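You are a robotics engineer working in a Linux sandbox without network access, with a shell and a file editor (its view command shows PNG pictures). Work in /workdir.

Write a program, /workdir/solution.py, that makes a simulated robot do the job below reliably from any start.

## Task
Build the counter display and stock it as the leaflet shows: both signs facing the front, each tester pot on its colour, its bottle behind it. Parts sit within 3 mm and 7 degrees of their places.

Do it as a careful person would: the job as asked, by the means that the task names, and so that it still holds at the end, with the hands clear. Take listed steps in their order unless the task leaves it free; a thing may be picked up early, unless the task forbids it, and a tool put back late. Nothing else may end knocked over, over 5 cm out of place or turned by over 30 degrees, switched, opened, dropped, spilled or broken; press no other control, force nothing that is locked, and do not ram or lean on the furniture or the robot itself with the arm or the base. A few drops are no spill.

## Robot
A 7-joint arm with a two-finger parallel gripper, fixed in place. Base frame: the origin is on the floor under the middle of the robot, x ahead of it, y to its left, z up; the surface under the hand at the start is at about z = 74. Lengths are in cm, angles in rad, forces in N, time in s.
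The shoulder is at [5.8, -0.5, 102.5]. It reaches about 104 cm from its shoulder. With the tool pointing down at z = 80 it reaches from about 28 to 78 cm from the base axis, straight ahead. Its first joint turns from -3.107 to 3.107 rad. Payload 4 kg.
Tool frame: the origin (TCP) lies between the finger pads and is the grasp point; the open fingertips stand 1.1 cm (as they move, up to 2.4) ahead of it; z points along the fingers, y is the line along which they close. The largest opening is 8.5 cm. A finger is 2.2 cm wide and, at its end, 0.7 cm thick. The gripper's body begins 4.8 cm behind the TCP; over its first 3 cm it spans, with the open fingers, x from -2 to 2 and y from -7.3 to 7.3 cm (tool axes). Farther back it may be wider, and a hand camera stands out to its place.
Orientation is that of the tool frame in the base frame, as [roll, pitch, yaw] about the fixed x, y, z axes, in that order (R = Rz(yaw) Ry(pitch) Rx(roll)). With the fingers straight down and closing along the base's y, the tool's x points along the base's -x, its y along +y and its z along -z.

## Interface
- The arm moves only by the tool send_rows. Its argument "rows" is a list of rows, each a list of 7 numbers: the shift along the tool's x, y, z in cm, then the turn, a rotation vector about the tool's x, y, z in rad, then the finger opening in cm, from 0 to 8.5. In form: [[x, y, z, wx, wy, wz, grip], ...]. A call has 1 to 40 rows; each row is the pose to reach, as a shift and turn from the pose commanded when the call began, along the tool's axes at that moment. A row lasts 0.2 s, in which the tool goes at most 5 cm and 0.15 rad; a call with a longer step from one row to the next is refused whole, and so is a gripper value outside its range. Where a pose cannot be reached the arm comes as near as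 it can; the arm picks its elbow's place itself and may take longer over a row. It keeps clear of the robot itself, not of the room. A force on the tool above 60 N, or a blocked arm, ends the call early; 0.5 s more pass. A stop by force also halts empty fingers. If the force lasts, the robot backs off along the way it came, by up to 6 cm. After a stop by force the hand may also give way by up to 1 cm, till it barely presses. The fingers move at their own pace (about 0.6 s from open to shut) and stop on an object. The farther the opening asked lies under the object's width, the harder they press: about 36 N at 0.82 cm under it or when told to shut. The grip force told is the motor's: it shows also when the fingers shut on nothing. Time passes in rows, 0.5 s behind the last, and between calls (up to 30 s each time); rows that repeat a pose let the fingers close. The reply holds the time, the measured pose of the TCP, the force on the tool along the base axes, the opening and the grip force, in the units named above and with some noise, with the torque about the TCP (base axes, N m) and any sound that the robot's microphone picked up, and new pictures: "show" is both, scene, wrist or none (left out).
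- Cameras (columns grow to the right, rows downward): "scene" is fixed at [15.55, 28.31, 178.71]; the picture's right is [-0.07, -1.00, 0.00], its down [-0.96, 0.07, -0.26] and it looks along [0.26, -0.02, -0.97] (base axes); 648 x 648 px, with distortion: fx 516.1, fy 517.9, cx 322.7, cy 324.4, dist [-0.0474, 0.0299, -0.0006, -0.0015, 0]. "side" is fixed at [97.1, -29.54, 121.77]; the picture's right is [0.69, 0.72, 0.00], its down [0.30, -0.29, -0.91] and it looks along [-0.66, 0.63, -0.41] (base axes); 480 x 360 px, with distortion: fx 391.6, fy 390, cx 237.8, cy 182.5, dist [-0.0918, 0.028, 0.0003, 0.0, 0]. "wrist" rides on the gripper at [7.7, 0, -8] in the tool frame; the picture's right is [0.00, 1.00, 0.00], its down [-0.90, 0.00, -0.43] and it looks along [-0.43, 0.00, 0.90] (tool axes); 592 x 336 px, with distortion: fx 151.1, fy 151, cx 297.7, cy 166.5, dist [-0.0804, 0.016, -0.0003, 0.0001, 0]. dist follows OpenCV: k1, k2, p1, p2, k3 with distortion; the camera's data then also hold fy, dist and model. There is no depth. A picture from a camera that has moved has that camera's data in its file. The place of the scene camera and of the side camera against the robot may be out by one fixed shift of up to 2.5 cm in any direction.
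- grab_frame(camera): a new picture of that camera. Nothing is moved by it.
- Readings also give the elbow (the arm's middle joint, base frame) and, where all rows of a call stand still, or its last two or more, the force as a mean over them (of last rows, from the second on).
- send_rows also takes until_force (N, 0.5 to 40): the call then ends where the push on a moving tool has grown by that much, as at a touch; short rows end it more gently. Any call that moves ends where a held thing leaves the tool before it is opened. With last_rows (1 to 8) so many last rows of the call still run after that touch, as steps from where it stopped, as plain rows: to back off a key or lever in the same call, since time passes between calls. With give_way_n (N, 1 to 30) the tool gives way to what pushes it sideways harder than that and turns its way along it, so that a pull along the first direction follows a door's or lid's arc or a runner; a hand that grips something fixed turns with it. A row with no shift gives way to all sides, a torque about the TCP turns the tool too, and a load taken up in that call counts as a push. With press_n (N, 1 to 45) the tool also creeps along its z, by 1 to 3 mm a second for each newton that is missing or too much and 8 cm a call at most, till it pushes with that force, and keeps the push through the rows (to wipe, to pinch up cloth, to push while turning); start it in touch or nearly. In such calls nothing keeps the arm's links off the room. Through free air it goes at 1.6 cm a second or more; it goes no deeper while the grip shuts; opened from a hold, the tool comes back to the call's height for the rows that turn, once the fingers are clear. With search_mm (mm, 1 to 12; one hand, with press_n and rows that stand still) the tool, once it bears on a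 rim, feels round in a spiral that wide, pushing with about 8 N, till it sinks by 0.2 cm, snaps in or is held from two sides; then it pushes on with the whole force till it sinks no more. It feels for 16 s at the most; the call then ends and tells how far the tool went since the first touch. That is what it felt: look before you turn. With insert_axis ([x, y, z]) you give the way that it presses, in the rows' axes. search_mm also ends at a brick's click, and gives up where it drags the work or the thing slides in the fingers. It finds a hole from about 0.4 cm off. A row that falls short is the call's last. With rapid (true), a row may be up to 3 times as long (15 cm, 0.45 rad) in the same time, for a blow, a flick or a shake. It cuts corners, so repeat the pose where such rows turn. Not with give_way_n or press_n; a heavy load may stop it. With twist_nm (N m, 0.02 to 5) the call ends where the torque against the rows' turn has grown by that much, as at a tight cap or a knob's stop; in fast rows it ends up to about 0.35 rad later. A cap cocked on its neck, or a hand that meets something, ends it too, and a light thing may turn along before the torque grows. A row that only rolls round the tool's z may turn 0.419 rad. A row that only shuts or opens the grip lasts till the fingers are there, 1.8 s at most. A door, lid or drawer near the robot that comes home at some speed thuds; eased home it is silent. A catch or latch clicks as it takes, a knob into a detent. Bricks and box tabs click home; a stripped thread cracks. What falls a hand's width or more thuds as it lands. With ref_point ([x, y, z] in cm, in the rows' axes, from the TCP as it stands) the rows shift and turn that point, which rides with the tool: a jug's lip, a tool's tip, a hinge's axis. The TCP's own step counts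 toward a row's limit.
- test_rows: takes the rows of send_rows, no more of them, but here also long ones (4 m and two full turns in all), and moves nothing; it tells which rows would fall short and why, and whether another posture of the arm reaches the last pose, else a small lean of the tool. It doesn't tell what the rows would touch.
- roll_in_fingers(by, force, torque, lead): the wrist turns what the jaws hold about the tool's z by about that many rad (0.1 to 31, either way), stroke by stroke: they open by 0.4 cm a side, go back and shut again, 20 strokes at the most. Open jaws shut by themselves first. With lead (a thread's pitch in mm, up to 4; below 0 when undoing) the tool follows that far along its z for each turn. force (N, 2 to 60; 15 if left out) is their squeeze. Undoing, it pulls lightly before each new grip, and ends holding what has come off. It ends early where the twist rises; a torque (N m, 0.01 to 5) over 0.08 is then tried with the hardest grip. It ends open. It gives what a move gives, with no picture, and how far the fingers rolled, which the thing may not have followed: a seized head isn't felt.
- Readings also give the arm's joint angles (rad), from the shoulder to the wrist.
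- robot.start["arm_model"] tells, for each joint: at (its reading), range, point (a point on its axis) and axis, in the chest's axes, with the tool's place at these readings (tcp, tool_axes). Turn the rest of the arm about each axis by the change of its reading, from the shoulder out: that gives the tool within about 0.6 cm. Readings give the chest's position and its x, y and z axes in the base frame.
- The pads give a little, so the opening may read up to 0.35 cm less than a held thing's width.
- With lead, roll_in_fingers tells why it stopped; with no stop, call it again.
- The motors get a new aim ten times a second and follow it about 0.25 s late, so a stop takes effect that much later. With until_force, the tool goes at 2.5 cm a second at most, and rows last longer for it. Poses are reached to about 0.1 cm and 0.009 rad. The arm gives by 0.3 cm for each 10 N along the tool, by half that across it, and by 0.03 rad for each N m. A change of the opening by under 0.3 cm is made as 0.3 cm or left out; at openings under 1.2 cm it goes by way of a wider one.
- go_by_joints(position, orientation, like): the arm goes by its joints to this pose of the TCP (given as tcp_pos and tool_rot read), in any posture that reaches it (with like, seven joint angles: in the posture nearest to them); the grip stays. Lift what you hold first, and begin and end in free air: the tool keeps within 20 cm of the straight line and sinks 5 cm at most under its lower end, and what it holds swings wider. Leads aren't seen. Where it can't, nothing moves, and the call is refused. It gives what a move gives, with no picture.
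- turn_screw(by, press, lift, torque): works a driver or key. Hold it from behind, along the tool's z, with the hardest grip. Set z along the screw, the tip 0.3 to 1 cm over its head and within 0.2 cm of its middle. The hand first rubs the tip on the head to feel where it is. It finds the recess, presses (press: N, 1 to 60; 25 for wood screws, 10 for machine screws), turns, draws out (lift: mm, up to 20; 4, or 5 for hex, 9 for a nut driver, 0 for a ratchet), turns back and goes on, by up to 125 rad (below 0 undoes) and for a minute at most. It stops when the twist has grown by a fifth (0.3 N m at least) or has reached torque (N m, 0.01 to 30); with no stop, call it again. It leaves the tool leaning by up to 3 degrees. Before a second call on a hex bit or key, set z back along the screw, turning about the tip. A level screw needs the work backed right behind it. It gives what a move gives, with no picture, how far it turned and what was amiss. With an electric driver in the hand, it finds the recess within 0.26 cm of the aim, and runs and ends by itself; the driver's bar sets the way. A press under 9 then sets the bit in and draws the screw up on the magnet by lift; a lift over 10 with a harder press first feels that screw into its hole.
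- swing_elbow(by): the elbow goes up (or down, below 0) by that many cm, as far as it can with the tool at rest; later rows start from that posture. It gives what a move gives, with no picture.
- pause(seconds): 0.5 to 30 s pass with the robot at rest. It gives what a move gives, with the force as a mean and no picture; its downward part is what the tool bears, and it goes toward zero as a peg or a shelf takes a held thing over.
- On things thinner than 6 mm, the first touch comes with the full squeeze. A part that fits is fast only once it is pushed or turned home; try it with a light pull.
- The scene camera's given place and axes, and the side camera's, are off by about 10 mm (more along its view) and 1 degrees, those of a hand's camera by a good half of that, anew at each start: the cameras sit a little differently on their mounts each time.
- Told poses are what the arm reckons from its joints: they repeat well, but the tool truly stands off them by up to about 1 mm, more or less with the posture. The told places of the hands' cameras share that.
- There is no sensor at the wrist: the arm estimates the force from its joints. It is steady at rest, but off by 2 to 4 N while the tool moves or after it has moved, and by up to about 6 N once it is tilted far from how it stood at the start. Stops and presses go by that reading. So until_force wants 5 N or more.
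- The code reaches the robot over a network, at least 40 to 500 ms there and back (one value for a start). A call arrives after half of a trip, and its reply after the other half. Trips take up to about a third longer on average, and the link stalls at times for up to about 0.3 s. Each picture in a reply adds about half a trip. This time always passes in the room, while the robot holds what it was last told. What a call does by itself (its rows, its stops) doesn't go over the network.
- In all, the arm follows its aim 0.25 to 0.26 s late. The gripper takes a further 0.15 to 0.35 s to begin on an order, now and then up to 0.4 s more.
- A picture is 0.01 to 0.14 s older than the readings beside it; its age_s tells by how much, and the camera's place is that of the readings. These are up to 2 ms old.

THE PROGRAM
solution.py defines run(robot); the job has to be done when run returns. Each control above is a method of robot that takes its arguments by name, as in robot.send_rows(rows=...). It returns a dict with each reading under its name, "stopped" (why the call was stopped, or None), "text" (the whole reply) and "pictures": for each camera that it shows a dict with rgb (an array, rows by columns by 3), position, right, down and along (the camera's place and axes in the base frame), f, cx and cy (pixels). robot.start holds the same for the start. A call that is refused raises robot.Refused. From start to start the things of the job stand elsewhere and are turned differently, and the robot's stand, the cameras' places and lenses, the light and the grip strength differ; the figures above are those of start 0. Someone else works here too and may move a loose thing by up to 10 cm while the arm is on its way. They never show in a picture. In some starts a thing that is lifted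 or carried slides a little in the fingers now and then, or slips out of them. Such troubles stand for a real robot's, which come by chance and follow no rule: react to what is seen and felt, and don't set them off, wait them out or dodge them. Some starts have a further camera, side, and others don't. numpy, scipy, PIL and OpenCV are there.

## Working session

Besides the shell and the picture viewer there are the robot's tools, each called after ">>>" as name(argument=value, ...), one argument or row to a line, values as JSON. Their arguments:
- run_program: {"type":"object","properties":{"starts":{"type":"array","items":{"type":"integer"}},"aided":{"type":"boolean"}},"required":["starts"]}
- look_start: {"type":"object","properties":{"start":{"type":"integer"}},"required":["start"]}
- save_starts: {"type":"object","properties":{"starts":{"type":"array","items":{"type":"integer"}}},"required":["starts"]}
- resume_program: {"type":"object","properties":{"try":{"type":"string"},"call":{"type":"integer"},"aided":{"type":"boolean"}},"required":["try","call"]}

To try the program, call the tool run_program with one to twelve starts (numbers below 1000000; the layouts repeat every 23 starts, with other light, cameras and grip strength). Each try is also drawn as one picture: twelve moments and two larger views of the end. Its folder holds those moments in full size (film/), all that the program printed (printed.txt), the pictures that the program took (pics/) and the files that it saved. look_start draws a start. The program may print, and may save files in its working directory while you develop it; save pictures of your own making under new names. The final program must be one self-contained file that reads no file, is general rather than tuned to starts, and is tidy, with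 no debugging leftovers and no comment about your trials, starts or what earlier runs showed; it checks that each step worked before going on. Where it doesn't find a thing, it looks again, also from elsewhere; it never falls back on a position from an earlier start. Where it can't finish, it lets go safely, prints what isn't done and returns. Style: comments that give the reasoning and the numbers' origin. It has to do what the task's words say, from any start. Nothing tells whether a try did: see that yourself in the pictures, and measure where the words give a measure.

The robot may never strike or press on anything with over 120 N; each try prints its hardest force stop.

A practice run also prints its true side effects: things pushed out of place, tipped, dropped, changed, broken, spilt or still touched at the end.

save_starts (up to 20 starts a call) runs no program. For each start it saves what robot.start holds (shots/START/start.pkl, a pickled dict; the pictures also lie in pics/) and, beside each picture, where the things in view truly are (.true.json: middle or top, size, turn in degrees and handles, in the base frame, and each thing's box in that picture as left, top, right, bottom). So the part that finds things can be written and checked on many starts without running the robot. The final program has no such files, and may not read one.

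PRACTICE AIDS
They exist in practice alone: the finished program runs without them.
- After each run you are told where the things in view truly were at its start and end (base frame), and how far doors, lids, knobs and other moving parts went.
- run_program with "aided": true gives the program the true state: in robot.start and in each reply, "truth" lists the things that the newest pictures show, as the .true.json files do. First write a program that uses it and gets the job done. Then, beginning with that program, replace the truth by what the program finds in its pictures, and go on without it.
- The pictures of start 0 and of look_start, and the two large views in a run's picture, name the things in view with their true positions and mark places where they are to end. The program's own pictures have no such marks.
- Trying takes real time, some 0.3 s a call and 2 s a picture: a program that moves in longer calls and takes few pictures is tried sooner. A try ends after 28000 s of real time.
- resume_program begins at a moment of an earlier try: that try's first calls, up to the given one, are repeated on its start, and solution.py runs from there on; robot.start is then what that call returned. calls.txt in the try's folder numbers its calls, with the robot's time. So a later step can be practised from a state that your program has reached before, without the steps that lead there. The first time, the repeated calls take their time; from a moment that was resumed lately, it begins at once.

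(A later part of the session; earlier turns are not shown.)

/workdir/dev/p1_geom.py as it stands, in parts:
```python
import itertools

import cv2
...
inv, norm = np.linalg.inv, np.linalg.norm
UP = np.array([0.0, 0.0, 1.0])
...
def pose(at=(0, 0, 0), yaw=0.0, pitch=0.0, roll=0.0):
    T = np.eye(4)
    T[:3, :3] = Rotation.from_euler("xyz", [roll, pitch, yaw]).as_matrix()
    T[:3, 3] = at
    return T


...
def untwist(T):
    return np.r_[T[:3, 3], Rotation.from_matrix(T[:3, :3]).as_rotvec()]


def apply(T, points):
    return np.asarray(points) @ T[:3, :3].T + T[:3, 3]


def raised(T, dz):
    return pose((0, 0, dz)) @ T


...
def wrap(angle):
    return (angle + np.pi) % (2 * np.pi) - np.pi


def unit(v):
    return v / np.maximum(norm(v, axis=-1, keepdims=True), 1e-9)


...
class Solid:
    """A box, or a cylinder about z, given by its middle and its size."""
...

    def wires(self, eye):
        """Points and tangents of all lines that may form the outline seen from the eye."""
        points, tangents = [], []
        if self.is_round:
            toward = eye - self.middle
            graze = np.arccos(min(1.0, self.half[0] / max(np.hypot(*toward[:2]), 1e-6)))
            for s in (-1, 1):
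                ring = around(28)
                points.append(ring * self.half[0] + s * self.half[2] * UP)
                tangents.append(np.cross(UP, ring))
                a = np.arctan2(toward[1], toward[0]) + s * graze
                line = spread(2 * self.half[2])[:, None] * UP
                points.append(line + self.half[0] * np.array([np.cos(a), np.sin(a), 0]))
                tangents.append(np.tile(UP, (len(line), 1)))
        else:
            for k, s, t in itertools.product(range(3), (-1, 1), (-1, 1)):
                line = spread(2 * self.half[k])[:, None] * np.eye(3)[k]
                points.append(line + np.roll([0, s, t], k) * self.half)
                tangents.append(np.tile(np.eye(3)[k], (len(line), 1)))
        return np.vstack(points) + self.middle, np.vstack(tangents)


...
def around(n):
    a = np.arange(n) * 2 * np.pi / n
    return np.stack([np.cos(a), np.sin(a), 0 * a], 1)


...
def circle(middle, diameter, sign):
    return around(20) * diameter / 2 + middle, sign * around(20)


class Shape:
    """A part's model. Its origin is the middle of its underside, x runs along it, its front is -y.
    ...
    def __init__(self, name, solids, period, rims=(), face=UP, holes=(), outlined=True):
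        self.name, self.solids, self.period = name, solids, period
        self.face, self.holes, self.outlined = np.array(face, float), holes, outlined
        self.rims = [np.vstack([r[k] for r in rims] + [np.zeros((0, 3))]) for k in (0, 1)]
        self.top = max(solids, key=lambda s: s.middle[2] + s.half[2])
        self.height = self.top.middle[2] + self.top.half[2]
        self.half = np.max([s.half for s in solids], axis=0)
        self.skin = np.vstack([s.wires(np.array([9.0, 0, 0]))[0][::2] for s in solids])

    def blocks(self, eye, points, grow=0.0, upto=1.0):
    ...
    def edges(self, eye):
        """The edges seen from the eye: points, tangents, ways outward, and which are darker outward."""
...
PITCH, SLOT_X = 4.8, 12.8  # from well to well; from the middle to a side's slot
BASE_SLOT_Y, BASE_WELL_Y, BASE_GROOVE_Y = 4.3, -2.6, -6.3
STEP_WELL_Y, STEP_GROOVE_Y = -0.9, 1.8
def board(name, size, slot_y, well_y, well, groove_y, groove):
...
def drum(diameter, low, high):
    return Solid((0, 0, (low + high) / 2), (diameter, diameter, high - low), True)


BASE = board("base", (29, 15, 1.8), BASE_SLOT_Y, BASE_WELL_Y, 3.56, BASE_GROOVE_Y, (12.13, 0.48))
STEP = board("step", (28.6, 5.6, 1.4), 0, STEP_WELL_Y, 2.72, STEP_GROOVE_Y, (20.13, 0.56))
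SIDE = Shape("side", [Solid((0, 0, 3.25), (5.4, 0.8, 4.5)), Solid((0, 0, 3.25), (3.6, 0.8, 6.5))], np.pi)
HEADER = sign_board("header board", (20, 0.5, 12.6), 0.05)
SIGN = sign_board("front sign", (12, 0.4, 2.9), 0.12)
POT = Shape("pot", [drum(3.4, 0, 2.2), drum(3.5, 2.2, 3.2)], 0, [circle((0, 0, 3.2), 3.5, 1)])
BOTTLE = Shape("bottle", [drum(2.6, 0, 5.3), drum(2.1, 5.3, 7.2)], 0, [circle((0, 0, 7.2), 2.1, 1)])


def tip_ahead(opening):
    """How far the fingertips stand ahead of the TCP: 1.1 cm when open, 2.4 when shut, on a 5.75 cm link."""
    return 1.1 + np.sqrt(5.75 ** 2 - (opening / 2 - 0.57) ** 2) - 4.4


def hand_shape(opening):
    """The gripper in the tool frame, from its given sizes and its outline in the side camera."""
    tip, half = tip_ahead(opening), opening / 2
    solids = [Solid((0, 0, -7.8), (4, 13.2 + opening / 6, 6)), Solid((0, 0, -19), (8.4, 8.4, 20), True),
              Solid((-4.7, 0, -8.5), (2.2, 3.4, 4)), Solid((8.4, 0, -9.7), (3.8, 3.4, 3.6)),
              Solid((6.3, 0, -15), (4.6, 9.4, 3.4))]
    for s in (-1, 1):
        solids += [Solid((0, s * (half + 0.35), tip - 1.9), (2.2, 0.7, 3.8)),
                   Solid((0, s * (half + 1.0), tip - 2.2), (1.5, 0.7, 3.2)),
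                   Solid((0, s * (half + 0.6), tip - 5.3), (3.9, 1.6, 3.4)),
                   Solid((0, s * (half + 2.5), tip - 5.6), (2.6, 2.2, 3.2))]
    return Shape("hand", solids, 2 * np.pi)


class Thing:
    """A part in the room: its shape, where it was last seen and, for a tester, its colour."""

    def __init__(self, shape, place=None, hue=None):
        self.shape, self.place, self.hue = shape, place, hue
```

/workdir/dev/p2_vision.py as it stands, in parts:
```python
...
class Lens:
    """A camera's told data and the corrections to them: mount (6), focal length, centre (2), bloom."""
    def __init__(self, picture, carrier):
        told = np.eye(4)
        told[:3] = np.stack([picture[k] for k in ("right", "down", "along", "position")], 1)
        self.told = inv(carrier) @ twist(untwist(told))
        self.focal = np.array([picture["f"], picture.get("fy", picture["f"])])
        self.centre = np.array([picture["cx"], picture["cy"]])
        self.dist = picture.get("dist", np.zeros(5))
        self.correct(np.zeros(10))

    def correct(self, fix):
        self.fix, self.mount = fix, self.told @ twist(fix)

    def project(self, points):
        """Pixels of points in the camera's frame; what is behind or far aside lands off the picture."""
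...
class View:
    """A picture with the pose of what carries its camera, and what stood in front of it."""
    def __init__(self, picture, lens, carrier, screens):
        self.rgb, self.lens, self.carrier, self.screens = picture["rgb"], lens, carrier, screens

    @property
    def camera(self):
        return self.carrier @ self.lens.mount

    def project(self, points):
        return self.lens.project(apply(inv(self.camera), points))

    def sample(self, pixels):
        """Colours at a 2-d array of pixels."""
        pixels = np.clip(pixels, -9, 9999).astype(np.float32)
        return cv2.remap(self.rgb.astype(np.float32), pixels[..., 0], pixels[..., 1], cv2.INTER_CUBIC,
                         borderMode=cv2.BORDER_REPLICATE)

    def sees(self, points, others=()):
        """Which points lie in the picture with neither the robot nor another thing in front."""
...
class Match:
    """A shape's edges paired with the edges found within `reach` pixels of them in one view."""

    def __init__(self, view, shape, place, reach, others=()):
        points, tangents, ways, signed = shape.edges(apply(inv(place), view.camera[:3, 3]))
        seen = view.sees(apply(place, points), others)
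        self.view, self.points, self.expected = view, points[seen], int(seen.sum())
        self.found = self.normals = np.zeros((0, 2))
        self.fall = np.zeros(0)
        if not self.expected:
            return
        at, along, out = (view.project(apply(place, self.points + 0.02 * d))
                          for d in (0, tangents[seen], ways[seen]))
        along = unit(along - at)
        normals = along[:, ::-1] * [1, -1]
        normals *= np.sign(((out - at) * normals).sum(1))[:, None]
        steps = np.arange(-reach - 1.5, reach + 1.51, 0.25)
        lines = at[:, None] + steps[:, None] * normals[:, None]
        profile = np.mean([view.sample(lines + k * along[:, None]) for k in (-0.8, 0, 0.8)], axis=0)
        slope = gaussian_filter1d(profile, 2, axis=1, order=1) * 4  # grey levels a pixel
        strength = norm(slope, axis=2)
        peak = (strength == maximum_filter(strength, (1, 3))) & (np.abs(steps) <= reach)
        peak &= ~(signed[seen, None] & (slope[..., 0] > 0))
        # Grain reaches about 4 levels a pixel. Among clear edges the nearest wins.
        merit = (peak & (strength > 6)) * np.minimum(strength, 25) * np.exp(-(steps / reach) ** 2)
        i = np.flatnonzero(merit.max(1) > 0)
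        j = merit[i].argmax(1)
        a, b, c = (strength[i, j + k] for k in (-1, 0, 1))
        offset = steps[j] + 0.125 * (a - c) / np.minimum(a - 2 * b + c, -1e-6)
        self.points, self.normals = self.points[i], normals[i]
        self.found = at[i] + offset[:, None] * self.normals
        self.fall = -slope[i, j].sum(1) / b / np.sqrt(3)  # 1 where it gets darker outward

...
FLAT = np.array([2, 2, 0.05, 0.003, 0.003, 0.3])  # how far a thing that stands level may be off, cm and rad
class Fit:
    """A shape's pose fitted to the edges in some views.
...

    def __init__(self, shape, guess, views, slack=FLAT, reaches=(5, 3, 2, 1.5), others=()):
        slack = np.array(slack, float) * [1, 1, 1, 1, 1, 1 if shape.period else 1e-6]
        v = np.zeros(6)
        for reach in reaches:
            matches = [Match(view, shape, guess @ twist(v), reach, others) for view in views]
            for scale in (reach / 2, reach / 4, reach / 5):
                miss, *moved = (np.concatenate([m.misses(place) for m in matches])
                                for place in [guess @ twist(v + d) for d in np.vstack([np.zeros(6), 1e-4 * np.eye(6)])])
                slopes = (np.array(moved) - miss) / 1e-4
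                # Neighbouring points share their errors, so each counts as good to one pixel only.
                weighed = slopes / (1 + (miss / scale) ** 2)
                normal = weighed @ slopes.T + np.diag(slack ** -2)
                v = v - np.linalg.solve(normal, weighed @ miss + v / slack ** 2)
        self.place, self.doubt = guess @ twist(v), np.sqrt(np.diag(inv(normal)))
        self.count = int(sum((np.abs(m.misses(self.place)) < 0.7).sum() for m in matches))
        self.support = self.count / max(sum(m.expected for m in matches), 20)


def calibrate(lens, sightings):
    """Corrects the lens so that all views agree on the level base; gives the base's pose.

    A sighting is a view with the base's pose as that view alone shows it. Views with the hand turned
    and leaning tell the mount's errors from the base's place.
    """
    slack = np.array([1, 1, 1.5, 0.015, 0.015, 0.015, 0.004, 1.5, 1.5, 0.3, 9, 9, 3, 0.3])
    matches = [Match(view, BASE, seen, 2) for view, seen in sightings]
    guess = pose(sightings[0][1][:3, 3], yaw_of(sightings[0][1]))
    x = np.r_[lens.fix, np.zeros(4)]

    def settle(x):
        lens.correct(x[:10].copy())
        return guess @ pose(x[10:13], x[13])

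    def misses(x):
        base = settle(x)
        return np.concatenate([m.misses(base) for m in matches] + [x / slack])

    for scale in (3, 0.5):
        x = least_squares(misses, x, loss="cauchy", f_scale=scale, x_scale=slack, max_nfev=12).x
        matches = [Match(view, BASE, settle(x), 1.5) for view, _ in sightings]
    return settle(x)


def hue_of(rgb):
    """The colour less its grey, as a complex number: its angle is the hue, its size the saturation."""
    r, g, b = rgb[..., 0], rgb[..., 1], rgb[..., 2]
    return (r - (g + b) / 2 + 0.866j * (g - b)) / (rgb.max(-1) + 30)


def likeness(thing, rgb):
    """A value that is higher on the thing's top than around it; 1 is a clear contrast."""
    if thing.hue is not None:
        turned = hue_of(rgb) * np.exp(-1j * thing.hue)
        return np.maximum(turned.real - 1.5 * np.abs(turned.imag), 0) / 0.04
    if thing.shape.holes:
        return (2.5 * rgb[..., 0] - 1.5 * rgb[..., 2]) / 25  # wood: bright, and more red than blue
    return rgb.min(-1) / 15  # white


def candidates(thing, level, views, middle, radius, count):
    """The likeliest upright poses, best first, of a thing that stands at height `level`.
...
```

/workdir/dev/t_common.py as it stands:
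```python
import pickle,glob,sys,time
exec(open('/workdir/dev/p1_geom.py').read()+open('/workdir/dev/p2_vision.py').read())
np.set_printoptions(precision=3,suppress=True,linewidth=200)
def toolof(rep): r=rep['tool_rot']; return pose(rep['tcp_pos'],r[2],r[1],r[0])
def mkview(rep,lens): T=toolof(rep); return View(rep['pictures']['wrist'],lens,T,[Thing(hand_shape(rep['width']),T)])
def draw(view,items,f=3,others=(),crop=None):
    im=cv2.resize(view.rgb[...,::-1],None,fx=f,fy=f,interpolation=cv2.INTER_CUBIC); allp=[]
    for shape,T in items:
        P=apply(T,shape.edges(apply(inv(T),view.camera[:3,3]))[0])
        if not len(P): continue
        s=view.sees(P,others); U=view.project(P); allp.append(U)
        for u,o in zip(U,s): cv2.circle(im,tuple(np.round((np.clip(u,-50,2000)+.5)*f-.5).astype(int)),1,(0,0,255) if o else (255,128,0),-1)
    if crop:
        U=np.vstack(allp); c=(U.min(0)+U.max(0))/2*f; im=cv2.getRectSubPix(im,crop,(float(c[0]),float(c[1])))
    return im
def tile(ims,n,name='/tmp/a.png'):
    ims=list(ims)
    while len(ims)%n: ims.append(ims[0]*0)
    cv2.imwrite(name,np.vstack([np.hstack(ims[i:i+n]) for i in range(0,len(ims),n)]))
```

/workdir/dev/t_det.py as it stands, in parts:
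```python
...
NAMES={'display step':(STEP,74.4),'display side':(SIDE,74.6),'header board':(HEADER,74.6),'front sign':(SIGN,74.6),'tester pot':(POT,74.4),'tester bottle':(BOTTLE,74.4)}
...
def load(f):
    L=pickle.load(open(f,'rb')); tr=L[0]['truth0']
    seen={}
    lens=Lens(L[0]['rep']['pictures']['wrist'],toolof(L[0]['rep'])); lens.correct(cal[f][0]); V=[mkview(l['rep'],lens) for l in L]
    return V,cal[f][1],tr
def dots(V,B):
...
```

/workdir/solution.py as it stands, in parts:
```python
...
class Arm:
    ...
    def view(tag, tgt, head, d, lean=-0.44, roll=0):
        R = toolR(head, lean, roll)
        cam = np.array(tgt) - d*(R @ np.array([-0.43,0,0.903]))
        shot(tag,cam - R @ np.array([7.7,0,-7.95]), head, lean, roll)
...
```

```bash
cd /workdir/dev
python3 - <<'E'
s=open('p1_geom.py').read()
a=s.index('def tip_ahead(')
s=s[:a]+'''def tip_ahead(opening):
    """How far the fingertips stand ahead of the TCP: 1.1 cm when open, 2.4 when shut, on a 5.75 cm link."""
    return 1.1 + np.sqrt(5.75 ** 2 - (opening / 2 - 0.55) ** 2) - 4.4


@functools.lru_cache(None)
def hand_shape(opening):
    """The gripper in the tool frame, from its given sizes and its outline in the pictures."""
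    tip, half = tip_ahead(opening), opening / 2
    solids = [Solid((0, 0, -9.3), (5.6, 7.6, 4)), Solid((0, 0, -20), (8.4, 8.4, 20), True),
              Solid((-4.7, 0, -8.5), (2.2, 3.4, 4)), Solid((8.4, 0, -9.7), (3.8, 3.4, 3.6)),
              Solid((6.3, 0, -15), (4.6, 9.4, 3.4))]
    # Each finger hangs on two links, which swing out as it opens; small boxes follow them in y and z.
    swing = 0.7 - np.arcsin((half - 0.55) / 5.75) - 0.12
    knuckle = (3.06 + 3.17 * np.cos(swing), -9 + 3.17 * np.sin(swing))
    links = (((half + 0.8, tip - 5.1), (1.3, -8.4), 3.9), ((half + 2.5, tip - 5.7), knuckle, 2.7),
             ((half + 1.2, tip - 4.0), (half + 2.5, tip - 5.7), 1.6), (knuckle, (3.1, -9), 2.7))
    for s in (-1, 1):
        solids += [Solid((0, s * (half + 0.35), tip - 1.9), (2.2, 0.7, 3.8)),
                   Solid((0, s * (half + 1.0), tip - 2.4), (1.5, 0.7, 3.6))]
        for start, end, width in links:
            solids += [Solid((0, s * y, z), (width, 1.2, 1.2)) for y, z in np.linspace(start, end, 4, False)]
    return Shape("hand", solids, 2 * np.pi)


class Thing:
    """A part in the room: its shape, where it was last seen and, for a tester, its hue.

    `sunk` is how much of its foot is hidden in a holder or a hole.
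    """

    def __init__(self, shape, place=None, hue=None, sunk=0.0):
        self.shape, self.place, self.hue, self.sunk = shape, place, hue, sunk

    def distance(self, points):
        return self.shape.distance(apply(inv(self.place), points))
'''
s=s.replace('import itertools\n','import functools\nimport itertools\n')
s=s.replace('POT = Shape("pot", [drum(3.4, 0, 2.2), drum(3.5, 2.2, 3.2)], 0, [circle((0, 0, 3.2), 3.5, 1)])','POT = Shape("pot", [drum(3.4, 0, 3.2)], 0, [circle((0, 0, 3.2), 3.36, 1)])')
s=s.replace('BOTTLE = Shape("bottle", [drum(2.6, 0, 5.3), drum(2.1, 5.3, 7.2)], 0, [circle((0, 0, 7.2), 2.1, 1)])','BOTTLE = Shape("bottle", [drum(2.58, 0, 5.1), drum(2.1, 5.1, 7.2)], 0, [circle((0, 0, 7.2), 2.08, 1)])')
s=s.replace('Solid((0, 0, 3.25), (3.6, 0.8, 6.5))','Solid((0, 0, 3.25), (3.56, 0.8, 6.5))')
open('p1_geom.py','w').write(s)

s=open('p2_vision.py').read()
s=s.replace('''    def __init__(self, view, shape, place, reach, others=()):
        points, tangents, ways, signed = shape.edges(apply(inv(place), view.camera[:3, 3]))
        seen = view.sees(apply(place, points), others)
''','''    def __init__(self, view, thing, place, reach, others=()):
        points, tangents, ways, signed = thing.shape.edges(apply(inv(place), view.camera[:3, 3]))
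        seen = view.sees(apply(place, points), others) & (points[:, 2] > thing.sunk - 0.01)
''')
s=s.replace('''    def __init__(self, shape, guess, views, slack=FLAT, reaches=(5, 3, 2, 1.5), others=()):
        slack = np.array(slack, float) * [1, 1, 1, 1, 1, 1 if shape.period else 1e-6]''','''    def __init__(self, thing, guess, views, slack=FLAT, reaches=(5, 3, 2, 1.5), others=()):
        slack = np.array(slack, float) * [1, 1, 1, 1, 1, 1 if thing.shape.period else 1e-6]''')
s=s.replace('matches = [Match(view, shape, guess','matches = [Match(view, thing, guess')
s=s.replace('Match(view, BASE,','Match(view, Thing(BASE),')
s=s.replace('''        self.correct(np.zeros(10))
''','''        self.white = np.ones(3)
        self.correct(np.zeros(10))
''')
s=s.replace('''        self.rgb, self.lens, self.carrier, self.screens = picture["rgb"], lens, carrier, screens
''','''        self.rgb, self.lens, self.carrier, self.screens = picture["rgb"].astype(np.float32), lens, carrier, screens
''')
s=s.replace('''        """Colours at a 2-d array of pixels."""
        pixels = np.clip(pixels, -9, 9999).astype(np.float32)
        return cv2.remap(self.rgb.astype(np.float32), pixels[..., 0], pixels[..., 1], cv2.INTER_CUBIC,
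                         borderMode=cv2.BORDER_REPLICATE)
''','''        """Colours at a 2-d array of pixels, less the colour cast."""
        pixels = np.clip(pixels, -9, 9999).astype(np.float32)
        return cv2.remap(self.rgb, pixels[..., 0], pixels[..., 1], cv2.INTER_CUBIC,
                         borderMode=cv2.BORDER_REPLICATE) / self.lens.white
''')
open('p2_vision.py','w').write(s)
E
sed -i 's/view.rgb\[...,::-1\],None/view.rgb[...,::-1].astype(np.uint8),None/' t_common.py
cat > /tmp/t1.py <<'E'
from t_det import *
f=sorted(cal)[-1]; V,B,tr=load(f)
ims=[]
for v in (V[0],V[2]):
    im=cv2.resize(v.rgb[...,::-1].astype(np.uint8),None,fx=1.6,fy=1.6)
    g=np.stack(np.meshgrid(np.arange(-60,60,.3),np.arange(-60,60,.3)),-1).reshape(-1,2)
    P=apply(v.camera,np.c_[g,np.full(len(g),20.)]); P=P[::7]
    s=v.sees(P); U=v.project(P)
    for u,o in zip(U,s):
        if not o: cv2.circle(im,tuple((np.clip(u,-9,999)*1.6).astype(int)),1,(0,0,255),-1)
    ims.append(im)
tile(ims,2)
E
python3 - < /tmp/t1.py
```

```text
(no output)
```

View /tmp/a.png

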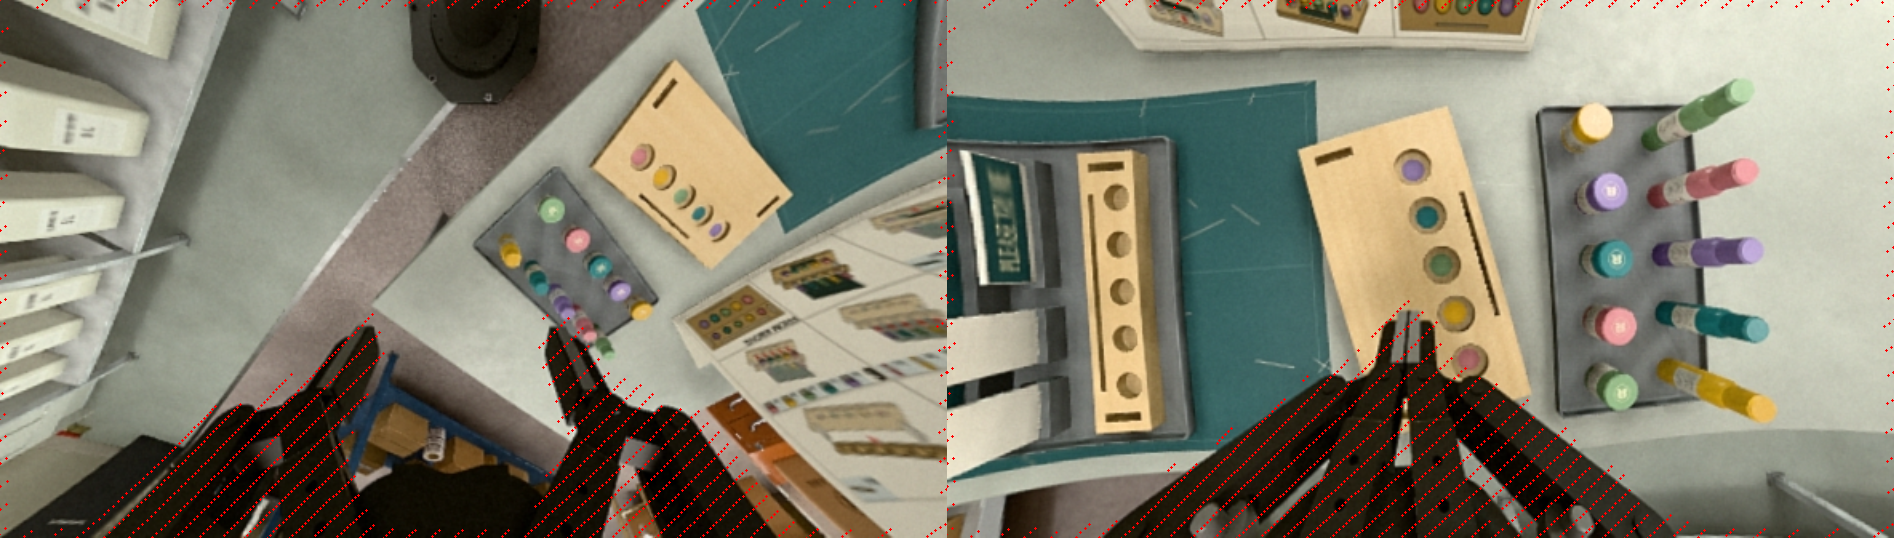

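```bash
cd /workdir/dev && python3 - <<'E'
s=open('p1_geom.py').read()
s=s.replace('Solid((0, 0, -9.3), (5.6, 7.6, 4))','Solid((0, 0, -8.5), (7.5, 7.5, 4), True)')
open('p1_geom.py','w').write(s)
E
cat > p3_arm.py <<'E'


# ---------------------------------------------------------------- moving

def tool_pose(at, heading, lean=0.0, roll=0.0):
    """Fingers down, the camera's side toward `heading`; `lean` tips the wrist to the camera's side."""
    return pose(at, heading, lean, np.pi + roll)


def angles_of(tool):
    return Rotation.from_matrix(tool[:3, :3] * [1, -1, -1]).as_euler("ZYX")


class Arm:
    """Moves the tool to poses in the base frame and keeps the newest readings."""

    def __init__(self, robot):
        self.robot, self.held = robot, None
        self.read(robot.start)
        model = robot.start["arm_model"]
        joints = np.array(model["point"]) + robot.start["chest position"]
        self.shoulder = joints[1]
        self.wrist_back = norm(joints[5] - self.tool[:3, 3])
        # 2 cm short of the straight arm, where it would lose a direction to move in.
        self.stretch = norm(joints[3] - joints[1]) + norm(joints[5] - joints[3]) - 2
        self.grip = 8.5
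        self.lens = Lens(robot.start["pictures"]["wrist"], self.tool)

    def read(self, reply):
        roll, pitch, yaw = reply["tool_rot"]
        self.tool, self.reply = pose(reply["tcp_pos"], yaw, pitch, roll), reply
        self.width, self.force = reply["width"], np.array(reply["ft_force"])
        return reply

    def wrist(self, tool):
        return tool[:3, 3] - self.wrist_back * tool[:3, 2] - self.shoulder

    def bearing(self, tool):
        return np.arctan2(*self.wrist(tool)[1::-1])

    def winding(self, tool):
        """About what the last joint reads at this pose."""
        return wrap(angles_of(tool)[0] - self.bearing(tool))

    def overreach(self, tool):
        """How far the pose lies outside the arm's reach, measured level."""
        wrist = self.wrist(tool)
        return norm(wrist[:2]) - np.sqrt(max(self.stretch ** 2 - wrist[2] ** 2, 0))

    def within_reach(self, tool):
        return pose(-max(self.overreach(tool), 0) * unit(self.wrist(tool) * [1, 1, 0])) @ tool

    def path(self, goals, pace=4.0, eased=True):
        """Poses a row apart on straight lines through the goals; the last joint never passes its stop."""
        at, angles, poses = self.tool[:3, 3], angles_of(self.tool), []
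        last_joint = self.reply["joint angles"][6]
        angles[0] = self.bearing(self.tool) + last_joint + wrap(self.winding(self.tool) - last_joint)
        for goal in goals:
            shift, turn = goal[:3, 3] - at, wrap(angles_of(goal) - angles)
            if abs(angles[0] + turn[0] - self.bearing(goal)) > np.pi + 0.05:
                turn[0] = self.bearing(goal) + self.winding(goal) - angles[0]
            rows = max(norm(shift) / pace, norm(turn) / 0.125, 1)
            t = np.linspace(0, 1, 1 + int(np.ceil(rows + 2 * eased)))[1:]
            if eased and len(t) > 3:  # the first and last two rows are shorter, so nothing jerks in the grip
                t = np.cumsum(np.r_[1 / 3, 2 / 3, np.ones(len(t) - 4), 2 / 3, 1 / 3]) / (len(t) - 2)
            poses += [self.within_reach(tool_pose(at + k * shift, *(angles + k * turn))) for k in t]
            at, angles = at + shift, angles + turn
        return poses

    def follow(self, poses, grip=None, show="none", **options):
        """Sends the poses as rows. Tells whether they all ran."""
        self.grip = self.grip if grip is None else float(np.clip(grip, 0, 8.5))
        while poses:
            rows = []
            # A rotation vector jumps at half a turn, so a call ends before that.
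            while poses and len(rows) < 40 and not (rows and norm(rows[-1][3:6]) > 2.8):
                rows.append([*untwist(inv(self.tool) @ poses[0]).tolist(), self.grip])
                poses = poses[1:]
            self.read(self.robot.send_rows(rows=rows, show="none" if poses else show, **options))
            note("rows", len(rows), options, self.reply)  #D
            if self.reply["stopped"]:
                return False
        return True

    def move(self, *goals, pace=4.0, rest=2, **options):
        poses = self.path(goals, pace, "until_force" not in options)
        return self.follow(poses + poses[-1:] * rest, **options)

    def stay(self, rows, **options):
        return self.follow([self.tool] * rows, **options)

    def view(self):
        """The hand camera's picture of the last reply, or a new one."""
        pictures = self.reply["pictures"]
        if "wrist" not in (pictures or {}):
            pictures = self.robot.grab_frame(camera="wrist")["pictures"]
        view = View(pictures["wrist"], self.lens, self.tool, [Thing(hand_shape(round(self.width, 1)), self.tool)])
        keep_view(view, self)  #D
        return view

    def aimed(self, target, heading, lean, distance):
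        """The tool's pose at which the camera looks at the target from that far."""
        turned = tool_pose((0, 0, 0), heading, lean)
        camera = turned @ self.lens.mount
        return pose(target - camera[:3, 3] - distance * camera[:3, 2]) @ turned
E
cat > p0_debug.py <<'E'
import pickle as _pk, time as _tm
import numpy as _np
_np.set_printoptions(precision=3, suppress=True, linewidth=220)
_LOG = open("log.txt", "w"); _VIEWS = []; _STATE = dict(truth=[], n=0)
def note(*a):
    if a and a[0] == "rows":
        r = a[3]; _STATE["n"] += 1
        if r.get("truth"): _STATE["truth"] = r["truth"]
        a = ("   [%.0fs] rows" % r["clock"], a[1], a[2] or "", _np.array(r["tcp_pos"]), "F", _np.array(r["ft_force"]), "M", _np.array(r["wrist_torque"]), "w", r["width"], "ff", r["finger_force"],
             "q", _np.round(r["joint angles"], 1), r["stopped"] or "", _extra(r["text"]))
    print(*[round(float(v), 3) if isinstance(v, (float, _np.floating)) else v for v in a], file=_LOG, flush=True)
def _extra(text):
    skip = ("clock", "tcp_pos", "tool_rot", "ft_force", "wrist_torque", "width", "finger_force", "joint angles", "elbow", "chest", "picture", "stopped")
    return " | ".join(l for l in text.splitlines() if l.strip() and not l.strip().startswith(skip) and "pics/" not in l)[:400]
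def keep_view(view, arm):
    _VIEWS.append(dict(rgb=view.rgb.astype(_np.uint8), tool=view.carrier, width=arm.width, clock=arm.reply["clock"], truth=arm.reply.get("truth")))
    view.number = len(_VIEWS) - 1
    note("   view", view.number)
def dump(job):
    l = job.arm.lens
    _pk.dump(dict(views=_VIEWS, lens=l.__dict__, things=[(t.shape.name, t.place, t.hue, t.sunk) for t in job.things]), open("dump.pkl", "wb"))
def off_truth(thing, place=None):
    place = thing.place if place is None else place
    c = place[:3, 3] + place[:3, 2] * thing.shape.height / 2
    T = [t for t in _STATE["truth"] if thing.shape.name in t["name"]]
    if not T: return ""
    t = min(T, key=lambda t: _np.linalg.norm(c - t["centre"]))
    return "truth-off %s tilt %s" % (_np.round(c - t["centre"], 2), t.get("tilt"))
E
cat > build.sh <<'E'
#!/bin/bash
# build.sh        -> dev build (with logging);  build.sh final -> clean file
cd /workdir/dev
if [ "$1" = final ]; then cat p0_head.py p1_geom.py p2_vision.py p3_arm.py p4_job.py | grep -v '#D$' > ../solution.py
else cat p0_debug.py p1_geom.py p2_vision.py p3_arm.py p4_job.py $1 > ../solution.py; fi
python3 -m py_compile ../solution.py && wc -l ../solution.py
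E
chmod +x build.sh
cat > /tmp/t1.py <<'E'
from t_det import *
def white_of(V,B):
    line=np.arange(-30,30.1,1.0); g=np.stack([*np.meshgrid(line,line),np.zeros((len(line),)*2)],-1)+B[:3,3]
    c=np.vstack([v.sample(v.project(g))[v.sees(g)] for v in V]); c=c[c.min(1)>50]
    w=np.median(c/c.mean(1,keepdims=True),0); return w.astype(np.float32)
for f in sorted(cal):
    V,B,tr=load(f); H=[V[k] for k in (1,8,9,10)]
    V[0].lens.white=white_of(H,B)
    D=dots(V[1:8],B); print(f[8:19],V[0].lens.white,np.degrees(np.angle(hue_of(D))).round(),np.abs(hue_of(D)))
    for name in ('tester pot','tester bottle'):
        shape=NAMES[name][0]; c=[]
        for t in tr:
            if t['name']==name:
                P=around(12)*shape.top.half[0]*.65+t['centre']+UP*shape.height/2
                c.append(hue_of(np.median(np.vstack([v.sample(v.project(P)[None])[0] for v in H if v.sees(P).all()]),0)))
        c=np.array(sorted(c,key=lambda z:(np.angle(z)+.6)%(2*np.pi))); print('      ',name[7:10],np.degrees(np.angle(c)).round(),np.abs(c))
E
python3 - < /tmp/t1.py
```

```text
005_start1/ [1.067 1.01  0.923] [ -10.   44.  105. -175.  -96.] [0.287 0.676 0.167 0.49  0.238]
       pot [ -12.   36.  119. -171.  -98.] [0.241 0.236 0.132 0.288 0.177]
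       bot [ -19.   41.  120. -173.  -96.] [0.164 0.342 0.061 0.399 0.191]
005_start14 [1.034 1.031 0.934] [  -9.   44.  109. -175.  -97.] [0.282 0.648 0.173 0.452 0.232]
       pot [ -12.   36.  118. -172. -101.] [0.244 0.298 0.131 0.348 0.197]
       bot [ -14.   37.  126. -173. -101.] [0.195 0.331 0.092 0.327 0.201]
005_start16 [1.006 1.014 0.982] [  -9.   43.  105. -173.  -94.] [0.298 0.648 0.201 0.479 0.231]
       pot [ -12.   39.  118. -172.  -96.] [0.262 0.352 0.126 0.332 0.18 ]
       bot [ -11.   41.  127. -171. -101.] [0.212 0.437 0.08  0.35  0.214]
005_start2/ [1.116 1.002 0.881] [  -9.   44.  102. -175.  -97.] [0.287 0.646 0.17  0.396 0.233]
       pot [ -14.   34.  118. -172. -100.] [0.223 0.211 0.136 0.346 0.198]
       bot [ -15.   37.  132. -170. -104.] [0.198 0.271 0.077 0.334 0.203]
005_start21 [1.051 1.019 0.927] [  -9.   43.  104. -174.  -97.] [0.289 0.646 0.167 0.434 0.231]
       pot [ -13.   34.  119. -172. -101.] [0.223 0.272 0.139 0.367 0.219]
       bot [ -16.   38.  122. -170. -101.] [0.196 0.293 0.103 0.289 0.19 ]
005_start3/ [0.963 1.021 1.017] [ -10.   43.  116. -174.  -97.] [0.285 0.608 0.143 0.483 0.23 ]
       pot [ -11.   34.  118. -172.  -99.] [0.251 0.305 0.134 0.336 0.173]
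       bot [ -13.   39.  131. -172. -103.] [0.181 0.358 0.061 0.303 0.189]
005_start4/ [0.966 1.008 1.027] [ -11.   43.  114. -173.  -97.] [0.286 0.639 0.173 0.51  0.236]
       pot [ -11.   38.  119. -172.  -99.] [0.265 0.399 0.147 0.458 0.218]
       bot [ -12.   42.  125. -172. -100.] [0.247 0.435 0.109 0.322 0.194]
005_start5/ [1.04  1.007 0.951] [  -9.   43.  111. -173.  -93.] [0.274 0.619 0.157 0.407 0.216]
       pot [ -13.   38.  119. -172.  -99.] [0.205 0.243 0.125 0.37  0.189]
       bot [ -15.   38.  123. -172. -100.] [0.193 0.242 0.108 0.36  0.202]
005_start8/ [1.048 1.    0.95 ] [  -9.   43.  102. -174.  -93.] [0.272 0.625 0.153 0.429 0.211]
       pot [ -12.   36.  118. -172.  -98.] [0.221 0.26  0.127 0.362 0.197]
       bot [ -12.   37.  125. -171.  -98.] [0.212 0.289 0.098 0.354 0.198]
005_start9/ [1.025 1.035 0.942] [  -8.   44.  105. -175.  -96.] [0.304 0.676 0.186 0.483 0.236]
       pot [ -12.   38.  117. -172. -100.] [0.252 0.334 0.156 0.412 0.228]
       bot [ -14.   39.  125. -171. -100.] [0.233 0.424 0.107 0.308 0.217]
```

```bash
cd /workdir/dev && python3 - <<'E'
s=open('p1_geom.py').read()
s=s.replace('''        self.skin = np.vstack([s.wires(np.array([9.0, 0, 0]))[0][::2] for s in solids])
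''','''
    @functools.cached_property
    def skin(self):
        points = np.vstack([s.skin() for s in self.solids])
        return points[self.distance(points) > -0.05]
''')
s=s.replace('''    def wires(self, eye):''','''    def skin(self):
        """Points all over the surface, at most about a centimetre apart."""
        grid = np.stack(np.meshgrid(*(np.linspace(-1, 1, 2 + int(2 * h)) for h in self.half)), -1).reshape(-1, 3)
        grid = grid[np.abs(grid).max(1) > 0.999]
        if self.is_round:
            grid[:, :2] = unit(grid[:, :2]) * np.abs(grid[:, :2]).max(1, keepdims=True)
        return grid * self.half + self.middle

    def wires(self, eye):''')
open('p1_geom.py','w').write(s)
s=open('p2_vision.py').read()
s=s.replace('turned.real - 1.5 * np.abs(turned.imag), 0) / 0.04','turned.real - 0.9 * np.abs(turned.imag), 0) / 0.04')
s=s.replace('''        self.count = int(''','''        self.expected = sum(m.expected for m in matches)
        self.count = int(''').replace("self.count / max(sum(m.expected for m in matches), 20)","self.count / max(self.expected, 20)")
open('p2_vision.py','w').write(s)
E
cat > p4_job.py <<'E'


# ---------------------------------------------------------------- the job

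TABLE = 74.0  # as told; the base's fitted pose gives the exact height
LOOSE = np.array([2, 2, 2, 0.03, 0.03, 0.1])  # doubt in a pose while the camera is uncorrected
PINCH = 0.8  # from the fingertips to the point of the pads that is aimed at the part
TURNS = np.arange(24) * np.pi / 12

# width: between the fingers; opening: on the way in; pinch: height of the pinched point on the part;
# headings: groups of tool headings on the part that its symmetry makes alike;
# floor: height of the part's foot over the table in its tray; sunk: depth in its holder; depth: of its hole.
Handling = collections.namedtuple("Handling", "width opening pinch headings leans floor sunk depth")
HANDLING = {
    # By its edges: across its faces the hand would be too wide to pass the header board behind it.
    SIDE: Handling(5.4, 6.2, 4.3, [[np.pi / 2, -np.pi / 2]], (0, -0.2, 0.2, 0.3, 0.4), 0.6, 1.05, 1.0),
    STEP: Handling(5.6, 7.0, 1.1, [[0], [np.pi]], (0, -0.12, 0.12), 0.4, 0, 1.0),
    HEADER: Handling(0.5, 2.6, 10.4, [[0], [np.pi]], (0, -0.2, 0.2, -0.4, 0.4), 0.6, 1.05, 0.9),
    SIGN: Handling(0.4, 2.2, 2.3, [[0], [np.pi]], (0, -0.2, 0.2, -0.35, 0.35), 0.6, 1.05, 0.9),
    POT: Handling(3.4, 4.6, 2.4, [TURNS], (0, -0.2, 0.2, -0.4, 0.4, -0.55), 0.4, 0, 0.9),
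    # By its cap, which keeps the hand above the header board.
    BOTTLE: Handling(2.1, 3.6, 6.1, [TURNS], (0, -0.2, 0.2, -0.4, 0.4, -0.55), 0.4, 0, 0.9),
}


class Trouble(Exception):
    pass


class Job:
    def __init__(self, robot):
        self.robot, self.arm = robot, Arm(robot)
        self.base, self.table, self.walls = Thing(BASE), TABLE, []
        self.sides = [Thing(SIDE), Thing(SIDE)]
        self.step, self.header, self.sign = Thing(STEP), Thing(HEADER), Thing(SIGN)
        self.bottles, self.pots = [Thing(BOTTLE) for _ in range(5)], [Thing(POT) for _ in range(5)]
        self.parts = [self.step, self.header, self.sign, *self.sides, *self.pots, *self.bottles]
        self.things = [self.base, *self.parts]
        self.held = self.in_hand = None

    def others(self, *but):
        return [t for t in self.things if t.place is not None and t not in but]

    # ------------------------------------------------------------ keeping clear

    def clearance(self, tools, opening, but=(), load=None):
        """The least gap, up to 3 cm, between the room and the hand (with its load) at these poses."""
        skin = hand_shape(round(opening, 1)).skin
        if load is not None:
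            skin = np.vstack([skin, load])
        points = np.vstack([apply(tool, skin) for tool in tools])
        least = min([3.0, points[:, 2].min() - self.table] + [wall.distance(points).min() for wall in self.walls])
        for thing in self.others(*but):
            near = norm(points - apply(thing.place, UP * thing.shape.height / 2), axis=1) < norm(thing.shape.half) + 5
            if near.any():
                least = min(least, thing.distance(points[near]).min())
        return least

    def go(self, goal, grip=None, **options):
        """Goes up, across and down, as low as leaves 2 cm of room."""
        arm = self.arm
        load = None if self.held is None else apply(self.in_hand, self.held.shape.skin)
        opening = max(arm.width, grip or 0)
        for z in np.arange(max(arm.tool[2, 3], goal[2, 3]), self.table + 40, 1.5):
            up, across = (raised(T, z - T[2, 3]) for T in (arm.tool, goal))
            way = arm.path([up, across], eased=False)[len(arm.path([up], eased=False)):]
            if self.clearance(way, opening, [self.held], load) > 2:
                break
        route = [T for T, other in ((up, arm.tool), (across, goal)) if T[2, 3] > other[2, 3] + 0.1]
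        if not arm.move(*route, goal, grip=grip, **options):
            raise Trouble("the arm was stopped: %s" % arm.reply["stopped"])

    # ------------------------------------------------------------ finding

    def look(self, goal, grip=None):
        self.go(goal, grip=grip, rest=3, show="wrist")
        return self.arm.view()

    def look_over(self, bearing, turn=0.0, lean=-0.5, radius=40):
        """A wide view from 26 cm over the table, well over the tallest part."""
        at = self.arm.shoulder + radius * np.array([np.cos(bearing), np.sin(bearing), 0])
        return self.look(tool_pose((*at[:2], self.table + 26), bearing + turn, lean), grip=0)

    def sight_base(self, view, middle, radius):
        fits = [Fit(self.base, guess, [view], LOOSE, (14, 9, 5, 3, 2, 1.5))
                for guess, _ in candidates(self.base, self.table, [view], middle, radius, 3)]
        return [(view, fit.place) for fit in sorted(fits, key=lambda f: -f.support) if fit.support > 0.75][:1]

    def survey(self):
        """Finds the base, corrects the hand camera on it, reads its colours and finds the parts."""
        arm, scene = self.arm, self.robot.start["pictures"]["scene"]
        aim = scene["position"] + np.array(scene["along"]) * (self.table - scene["position"][2]) / scene["along"][2]
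        for shift in (0, -0.7, 0.7, -1.4, 1.4):
            view = self.look_over(np.arctan2(*(aim - arm.shoulder)[1::-1]) + shift)
            sightings = self.sight_base(view, view.camera[:3, 3], 40)
            if sightings:
                break
        else:
            raise Trouble("the base is nowhere to be seen")
        middle = sightings[0][1][:3, 3]
        bearing = np.arctan2(*(middle - arm.shoulder)[1::-1])
        views = [view] + [self.look_over(bearing + d, t, lean, r) for d, t, lean, r in
                          ((-0.5, 0, -0.5, 40), (-0.3, -1.5, -0.2, 52), (0.5, 0, -0.5, 40), (0.3, 1.5, -0.2, 52))]
        for view in views[1:]:
            sightings += self.sight_base(view, middle, 6)
        self.base.place = calibrate(arm.lens, sightings)
        self.table = self.base.place[2, 3]
        note("cal", len(sightings), arm.lens.fix, off_truth(self.base))  #D
        self.read_colours(views)
        for thing in self.parts:
            self.spot(thing, views, middle, 45)
        self.fence()
        middle = self.base.place[:3, 3] + BASE.height * UP
        sightings = sightings[:1]
        for turn, lean, distance in ((1.5, 0.3, 18), (1.5, -0.4, 17), (0, -0.3, 17), (-1.6, 0, 18), (-2.6, 0.3, 18)):
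            goal = arm.aimed(middle, bearing + turn, lean, distance)
            while self.clearance([goal], 0) < 2.5:
                goal = raised(goal, 1)
            view = self.look(goal)
            fit = Fit(self.base, self.base.place, [view], [1, 1, 1, 0.02, 0.02, 0.03], (7, 4, 2, 1.5), self.others(self.base))
            if fit.support > 0.75:
                sightings.append((view, fit.place))
        self.base.place = calibrate(arm.lens, sightings)
        self.table = self.base.place[2, 3]
        note("cal", len(sightings), arm.lens.fix, off_truth(self.base))  #D

    def read_colours(self, views):
        """Takes the grey table and trays for white, then gives each tester the hue of its well's dot."""
        line = np.arange(-30, 31)
        ground = np.stack([*np.meshgrid(line, line), np.zeros((61, 61))], -1) + self.base.place[:3, 3]
        colours = np.vstack([view.sample(view.project(ground))[view.sees(ground)] for view in views])
        colours = colours[colours.min(1) > 50]
        self.arm.lens.white = np.median(colours / colours.mean(1, keepdims=True), axis=0)
        for i, (pot, bottle) in enumerate(zip(self.pots, self.bottles)):
            dot = apply(self.base.place, 0.4 * around(8) + [(i - 2) * PITCH, BASE_WELL_Y, 1])
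            pot.hue = bottle.hue = np.angle(hue_of(colour_at(dot, views)))
        note("hues", np.degrees([p.hue for p in self.pots]))  #D

    def fence(self):
        """Keeps the hand from the leaflet, which leans back from just beyond the far end of the parts."""
        away = self.step.place[:3, 0] * np.sign(self.step.place[:3, 0] @ (self.base.place[:3, 3] - self.arm.shoulder))
        far = max((apply(t.place, t.shape.skin) @ away).max() for t in (self.base, self.step))
        foot = self.base.place[:3, 3] + away * (far + 4 - self.base.place[:3, 3] @ away)
        self.walls = [Thing(Shape("leaflet", [Solid((10, 0, 16), (20, 50, 32))], 0), pose(foot, np.arctan2(*away[1::-1]), 0.2))]

    def is_right(self, thing, place, views):
        """Whether a tester there has the thing's colour, or a sign there its print on the front."""
        shape = thing.shape
        if thing.hue is not None:
            top = apply(place, 0.65 * shape.top.half[0] * around(12) + shape.height * UP)
            hue = hue_of(colour_at(top, views))
            return abs(hue) > 0.04 and abs(wrap(np.angle(hue) - thing.hue)) < 0.45
        return True

    def spot(self, thing, views, middle, radius):
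        """Looks for a part standing in these views. Tells whether it is there."""
        how, others = HANDLING[thing.shape], self.others(thing)
        thing.sunk, fits = how.sunk, []
        slack = FLAT if not how.sunk else [2, 2, 0.05, 0.05, 0.003, 0.3]
        for guess, score in candidates(thing, self.table + how.floor, views, middle, radius, 8):
            fit = Fit(thing, guess, views, slack, others=others)
            core = apply(fit.place, UP * (thing.shape.height - 0.3))
            if all(t.distance(core) > 0.5 for t in others) and self.is_right(thing, fit.place, views):
                fits.append((fit.support + score, fit))
        fits.sort(key=lambda f: -f[0])
        note("spot", thing.shape.name, [(round(float(s), 2), round(f.support, 2), f.expected) for s, f in fits[:4]], off_truth(thing, fits[0][1].place) if fits else "")  #D
        if not fits or fits[0][1].support < 0.45:
            return False
        thing.place = fits[0][1].place
        if thing.shape in (HEADER, SIGN):
            turned = thing.place @ pose(yaw=np.pi)
            note("print", print_on(thing, thing.place, views, others), print_on(thing, turned, views, others))  #D
            if print_on(thing, turned, views, others) > print_on(thing, thing.place, views, others):
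                thing.place = turned
        return True

    # ------------------------------------------------------------ taking and putting

    def plan(self, thing, host, seat):
        """The grasp (tool in the part's frame) and the seat turned to suit it, with the most room and view."""
        how, shape = HANDLING[thing.shape], thing.shape

        def grasp_for(heading, lean):
            return tool_pose(how.pinch * UP, heading, lean) @ pose((0, 0, PINCH - tip_ahead(how.width)))

        def cost(tool, opening, seen):
            if max(self.arm.overreach(raised(tool, dz)) for dz in (0, 9)) > 0:
                return np.inf
            gap = self.clearance([raised(tool, dz) for dz in (0, 1.5, 4, 8)], opening, [thing])
            hover = raised(tool, 3)
            camera = hover @ self.arm.lens.mount
            view = View({"rgb": np.zeros((336, 592, 1))}, self.arm.lens, hover, [])
            points = apply(seen.place, seen.shape.edges(apply(inv(seen.place), camera[:3, 3]))[0])
            share = view.sees(points, self.others(seen, thing)).mean() if len(points) else 0
            return 0.5 / max(gap, 0.01) + 2 * max(abs(self.arm.winding(tool)) - 2.2, 0) + 1.5 * (1 - share)

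        plans = []
        for headings, lean in itertools.product(how.headings, how.leans):
            grasps = [grasp_for(heading, lean) for heading in headings]
            take = [cost(thing.place @ g, how.opening, thing) for g in grasps]
            if min(take) < np.inf:
                put = [cost(host.place @ seat @ g, how.width + 0.6, host) for g in grasps]
                i, j = np.argmin(take), np.argmin(put)
                plans.append((take[i] + put[j] + abs(lean + 0.1), grasps[i], seat @ pose(yaw=headings[j] - headings[i]), (lean, take[i], put[j])))
        best = min(plans, key=lambda p: p[0])
        note("plan", shape.name, np.array(best[3]), "wind", self.arm.winding(thing.place @ best[1]), self.arm.winding(host.place @ best[2] @ best[1]))  #D
        return best[1:3]

    def refit(self, thing, view, slack):
        fit = Fit(thing, thing.place, [view], slack, others=self.others(thing))
        note("fit", thing.shape.name, "sup", fit.support, fit.expected, "d", untwist(inv(thing.place) @ fit.place), "doubt", fit.doubt, off_truth(thing, fit.place))  #D
        if fit.support > 0.5:
            thing.place = fit.place
        return fit.support > 0.5

    def take(self, thing, grasp):
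        arm, how = self.arm, HANDLING[thing.shape]
        hover = thing.shape.height - how.pinch + PINCH + 3
        slack = [1, 1, 0.03, 0.03 if how.sunk else 0.003, 0.003, 0.1]
        self.refit(thing, self.look(raised(thing.place @ grasp, hover), how.opening), slack)
        arm.move(raised(thing.place @ grasp, hover - 2.5))
        arm.move(thing.place @ grasp, pace=0.5, until_force=8, rest=3, show="wrist")
        self.refit(thing, arm.view(), slack)
        note("before closing", untwist(inv(thing.place @ grasp) @ arm.tool))  #D
        arm.stay(6, grip=how.width - 1, show="wrist")
        self.refit(thing, arm.view(), slack)
        self.held, self.in_hand = thing, inv(arm.tool) @ thing.place
        note("in hand", untwist(grasp @ self.in_hand))  #D
        arm.move(pose(3 * thing.place[:3, 2]) @ arm.tool, pace=0.7, rest=3, show="wrist")
        thing.sunk = 0
        self.check_hand(arm.view())
        note("in hand", untwist(grasp @ self.in_hand))  #D

    def check_hand(self, view):
        thing = self.held
        thing.place = self.arm.tool @ self.in_hand
        self.refit(thing, view, [0.05, 0.05, 0.05, 0.01, 0.01, 0.01])
        self.in_hand = inv(self.arm.tool) @ thing.place

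    def put(self, host, seat):
        arm, thing = self.arm, self.held
        how = HANDLING[thing.shape]

        def over_seat(dz):
            return raised(host.place @ seat, dz) @ inv(self.in_hand)

        view = self.look(over_seat(how.depth + 3))
        self.check_hand(view)
        self.refit(host, view, [0.5, 0.5, 0.05, 0.003, 0.003, 0.03])
        arm.move(over_seat(how.depth + 0.5), rest=3, show="wrist")
        view = arm.view()
        self.check_hand(view)
        self.refit(host, view, [0.1, 0.1, 0.05, 0.003, 0.003, 0.01])
        note("over", untwist(inv(host.place @ seat) @ arm.tool @ self.in_hand))  #D
        arm.move(over_seat(-0.3), pace=0.12, until_force=6, show="wrist")
        left = (inv(host.place @ seat) @ arm.tool @ self.in_hand)[2, 3]
        note("down", untwist(inv(host.place @ seat) @ arm.tool @ self.in_hand))  #D
        arm.view()  #D
        down = (-arm.tool[2, :3]).tolist()
        if left > how.depth - 0.3:
            arm.stay(10, press_n=12, search_mm=3, insert_axis=down, show="wrist")
        else:
            arm.stay(10, press_n=12, insert_axis=down, show="wrist")
        note("pressed", untwist(inv(host.place @ seat) @ arm.tool @ self.in_hand))  #D
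        arm.view()  #D
        arm.move(raised(arm.tool, 0.3))
        note("eased", untwist(inv(host.place @ seat) @ arm.tool @ self.in_hand))  #D
        arm.stay(5, grip=how.width + 0.7)
        self.held, thing.place, thing.sunk = None, host.place @ seat, how.depth * (thing.shape is not STEP)
        arm.move(raised(arm.tool, thing.shape.height - how.pinch + PINCH + 2), pace=1.5, rest=3, show="wrist")
        view = arm.view()
        self.refit(host, view, [0.5, 0.5, 0.05, 0.003, 0.003, 0.03])
        self.refit(thing, view, [0.3, 0.3, 0.1, 0.03, 0.03, 0.03])
        note("seated", untwist(inv(host.place @ seat) @ thing.place))  #D

    def steps(self):
        """The leaflet's steps in its order: the part, what it goes into, and its pose in that."""
        def seat(thing, host, x, y, yaw=0.0):
            return thing, host, pose((x, y, host.shape.height - HANDLING[thing.shape].depth), yaw)

        base, step = self.base, self.step
        return ([seat(side, base, s * SLOT_X, BASE_SLOT_Y, np.pi / 2) for side, s in zip(self.sides, (-1, 1))]
                + [(step, base, pose((0, BASE_SLOT_Y, BASE.height + 4.5))), seat(self.header, step, 0, STEP_GROOVE_Y)]
                + [seat(bottle, step, (i - 2) * PITCH, STEP_WELL_Y) for i, bottle in enumerate(self.bottles)]
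                + [seat(pot, base, (i - 2) * PITCH, BASE_WELL_Y) for i, pot in enumerate(self.pots)]
                + [seat(self.sign, base, 0, BASE_GROOVE_Y)])

    def build(self):
        self.survey()
        for thing, host, seat in self.steps()[:LIMIT]:
            note("=====", thing.shape.name)  #D
            grasp, seat = self.plan(thing, host, seat)
            self.take(thing, grasp)
            self.put(host, seat)


def run(robot):
    job = Job(robot)
    try:
        job.build()
    finally:
        dump(job)  #D
E
cat >> p2_vision.py <<'E'


def colour_at(points, views, others=()):
    """The median colour of these points over all views; black where none sees them."""
    colours = np.vstack([view.sample(view.project(points)[None])[0][view.sees(points, others)] for view in views])
    return np.median(colours, axis=0) if len(colours) else np.zeros(3)


def print_on(sign, place, views, others):
    """How strongly coloured the sign's front is at this pose; a middling value where no view shows it."""
    half = sign.shape.half
    face = apply(place, [(x * half[0], -half[1], z * half[2]) for x in np.linspace(-0.9, 0.9, 15) for z in (1.1, 1.4, 1.7)])
    facing = [v for v in views if unit(v.camera[:3, 3] - place[:3, 3]) @ place[:3, 1] < -0.2]
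    colour = colour_at(face, facing, others) if facing else np.zeros(3)
    return abs(hue_of(colour)) if colour.any() else 0.2
E
sed -i 's/^import functools/import collections\nimport functools/' p1_geom.py
echo "LIMIT=4" > x_limit.py; ./build.sh x_limit.py
```

```text
923 ../solution.py
```

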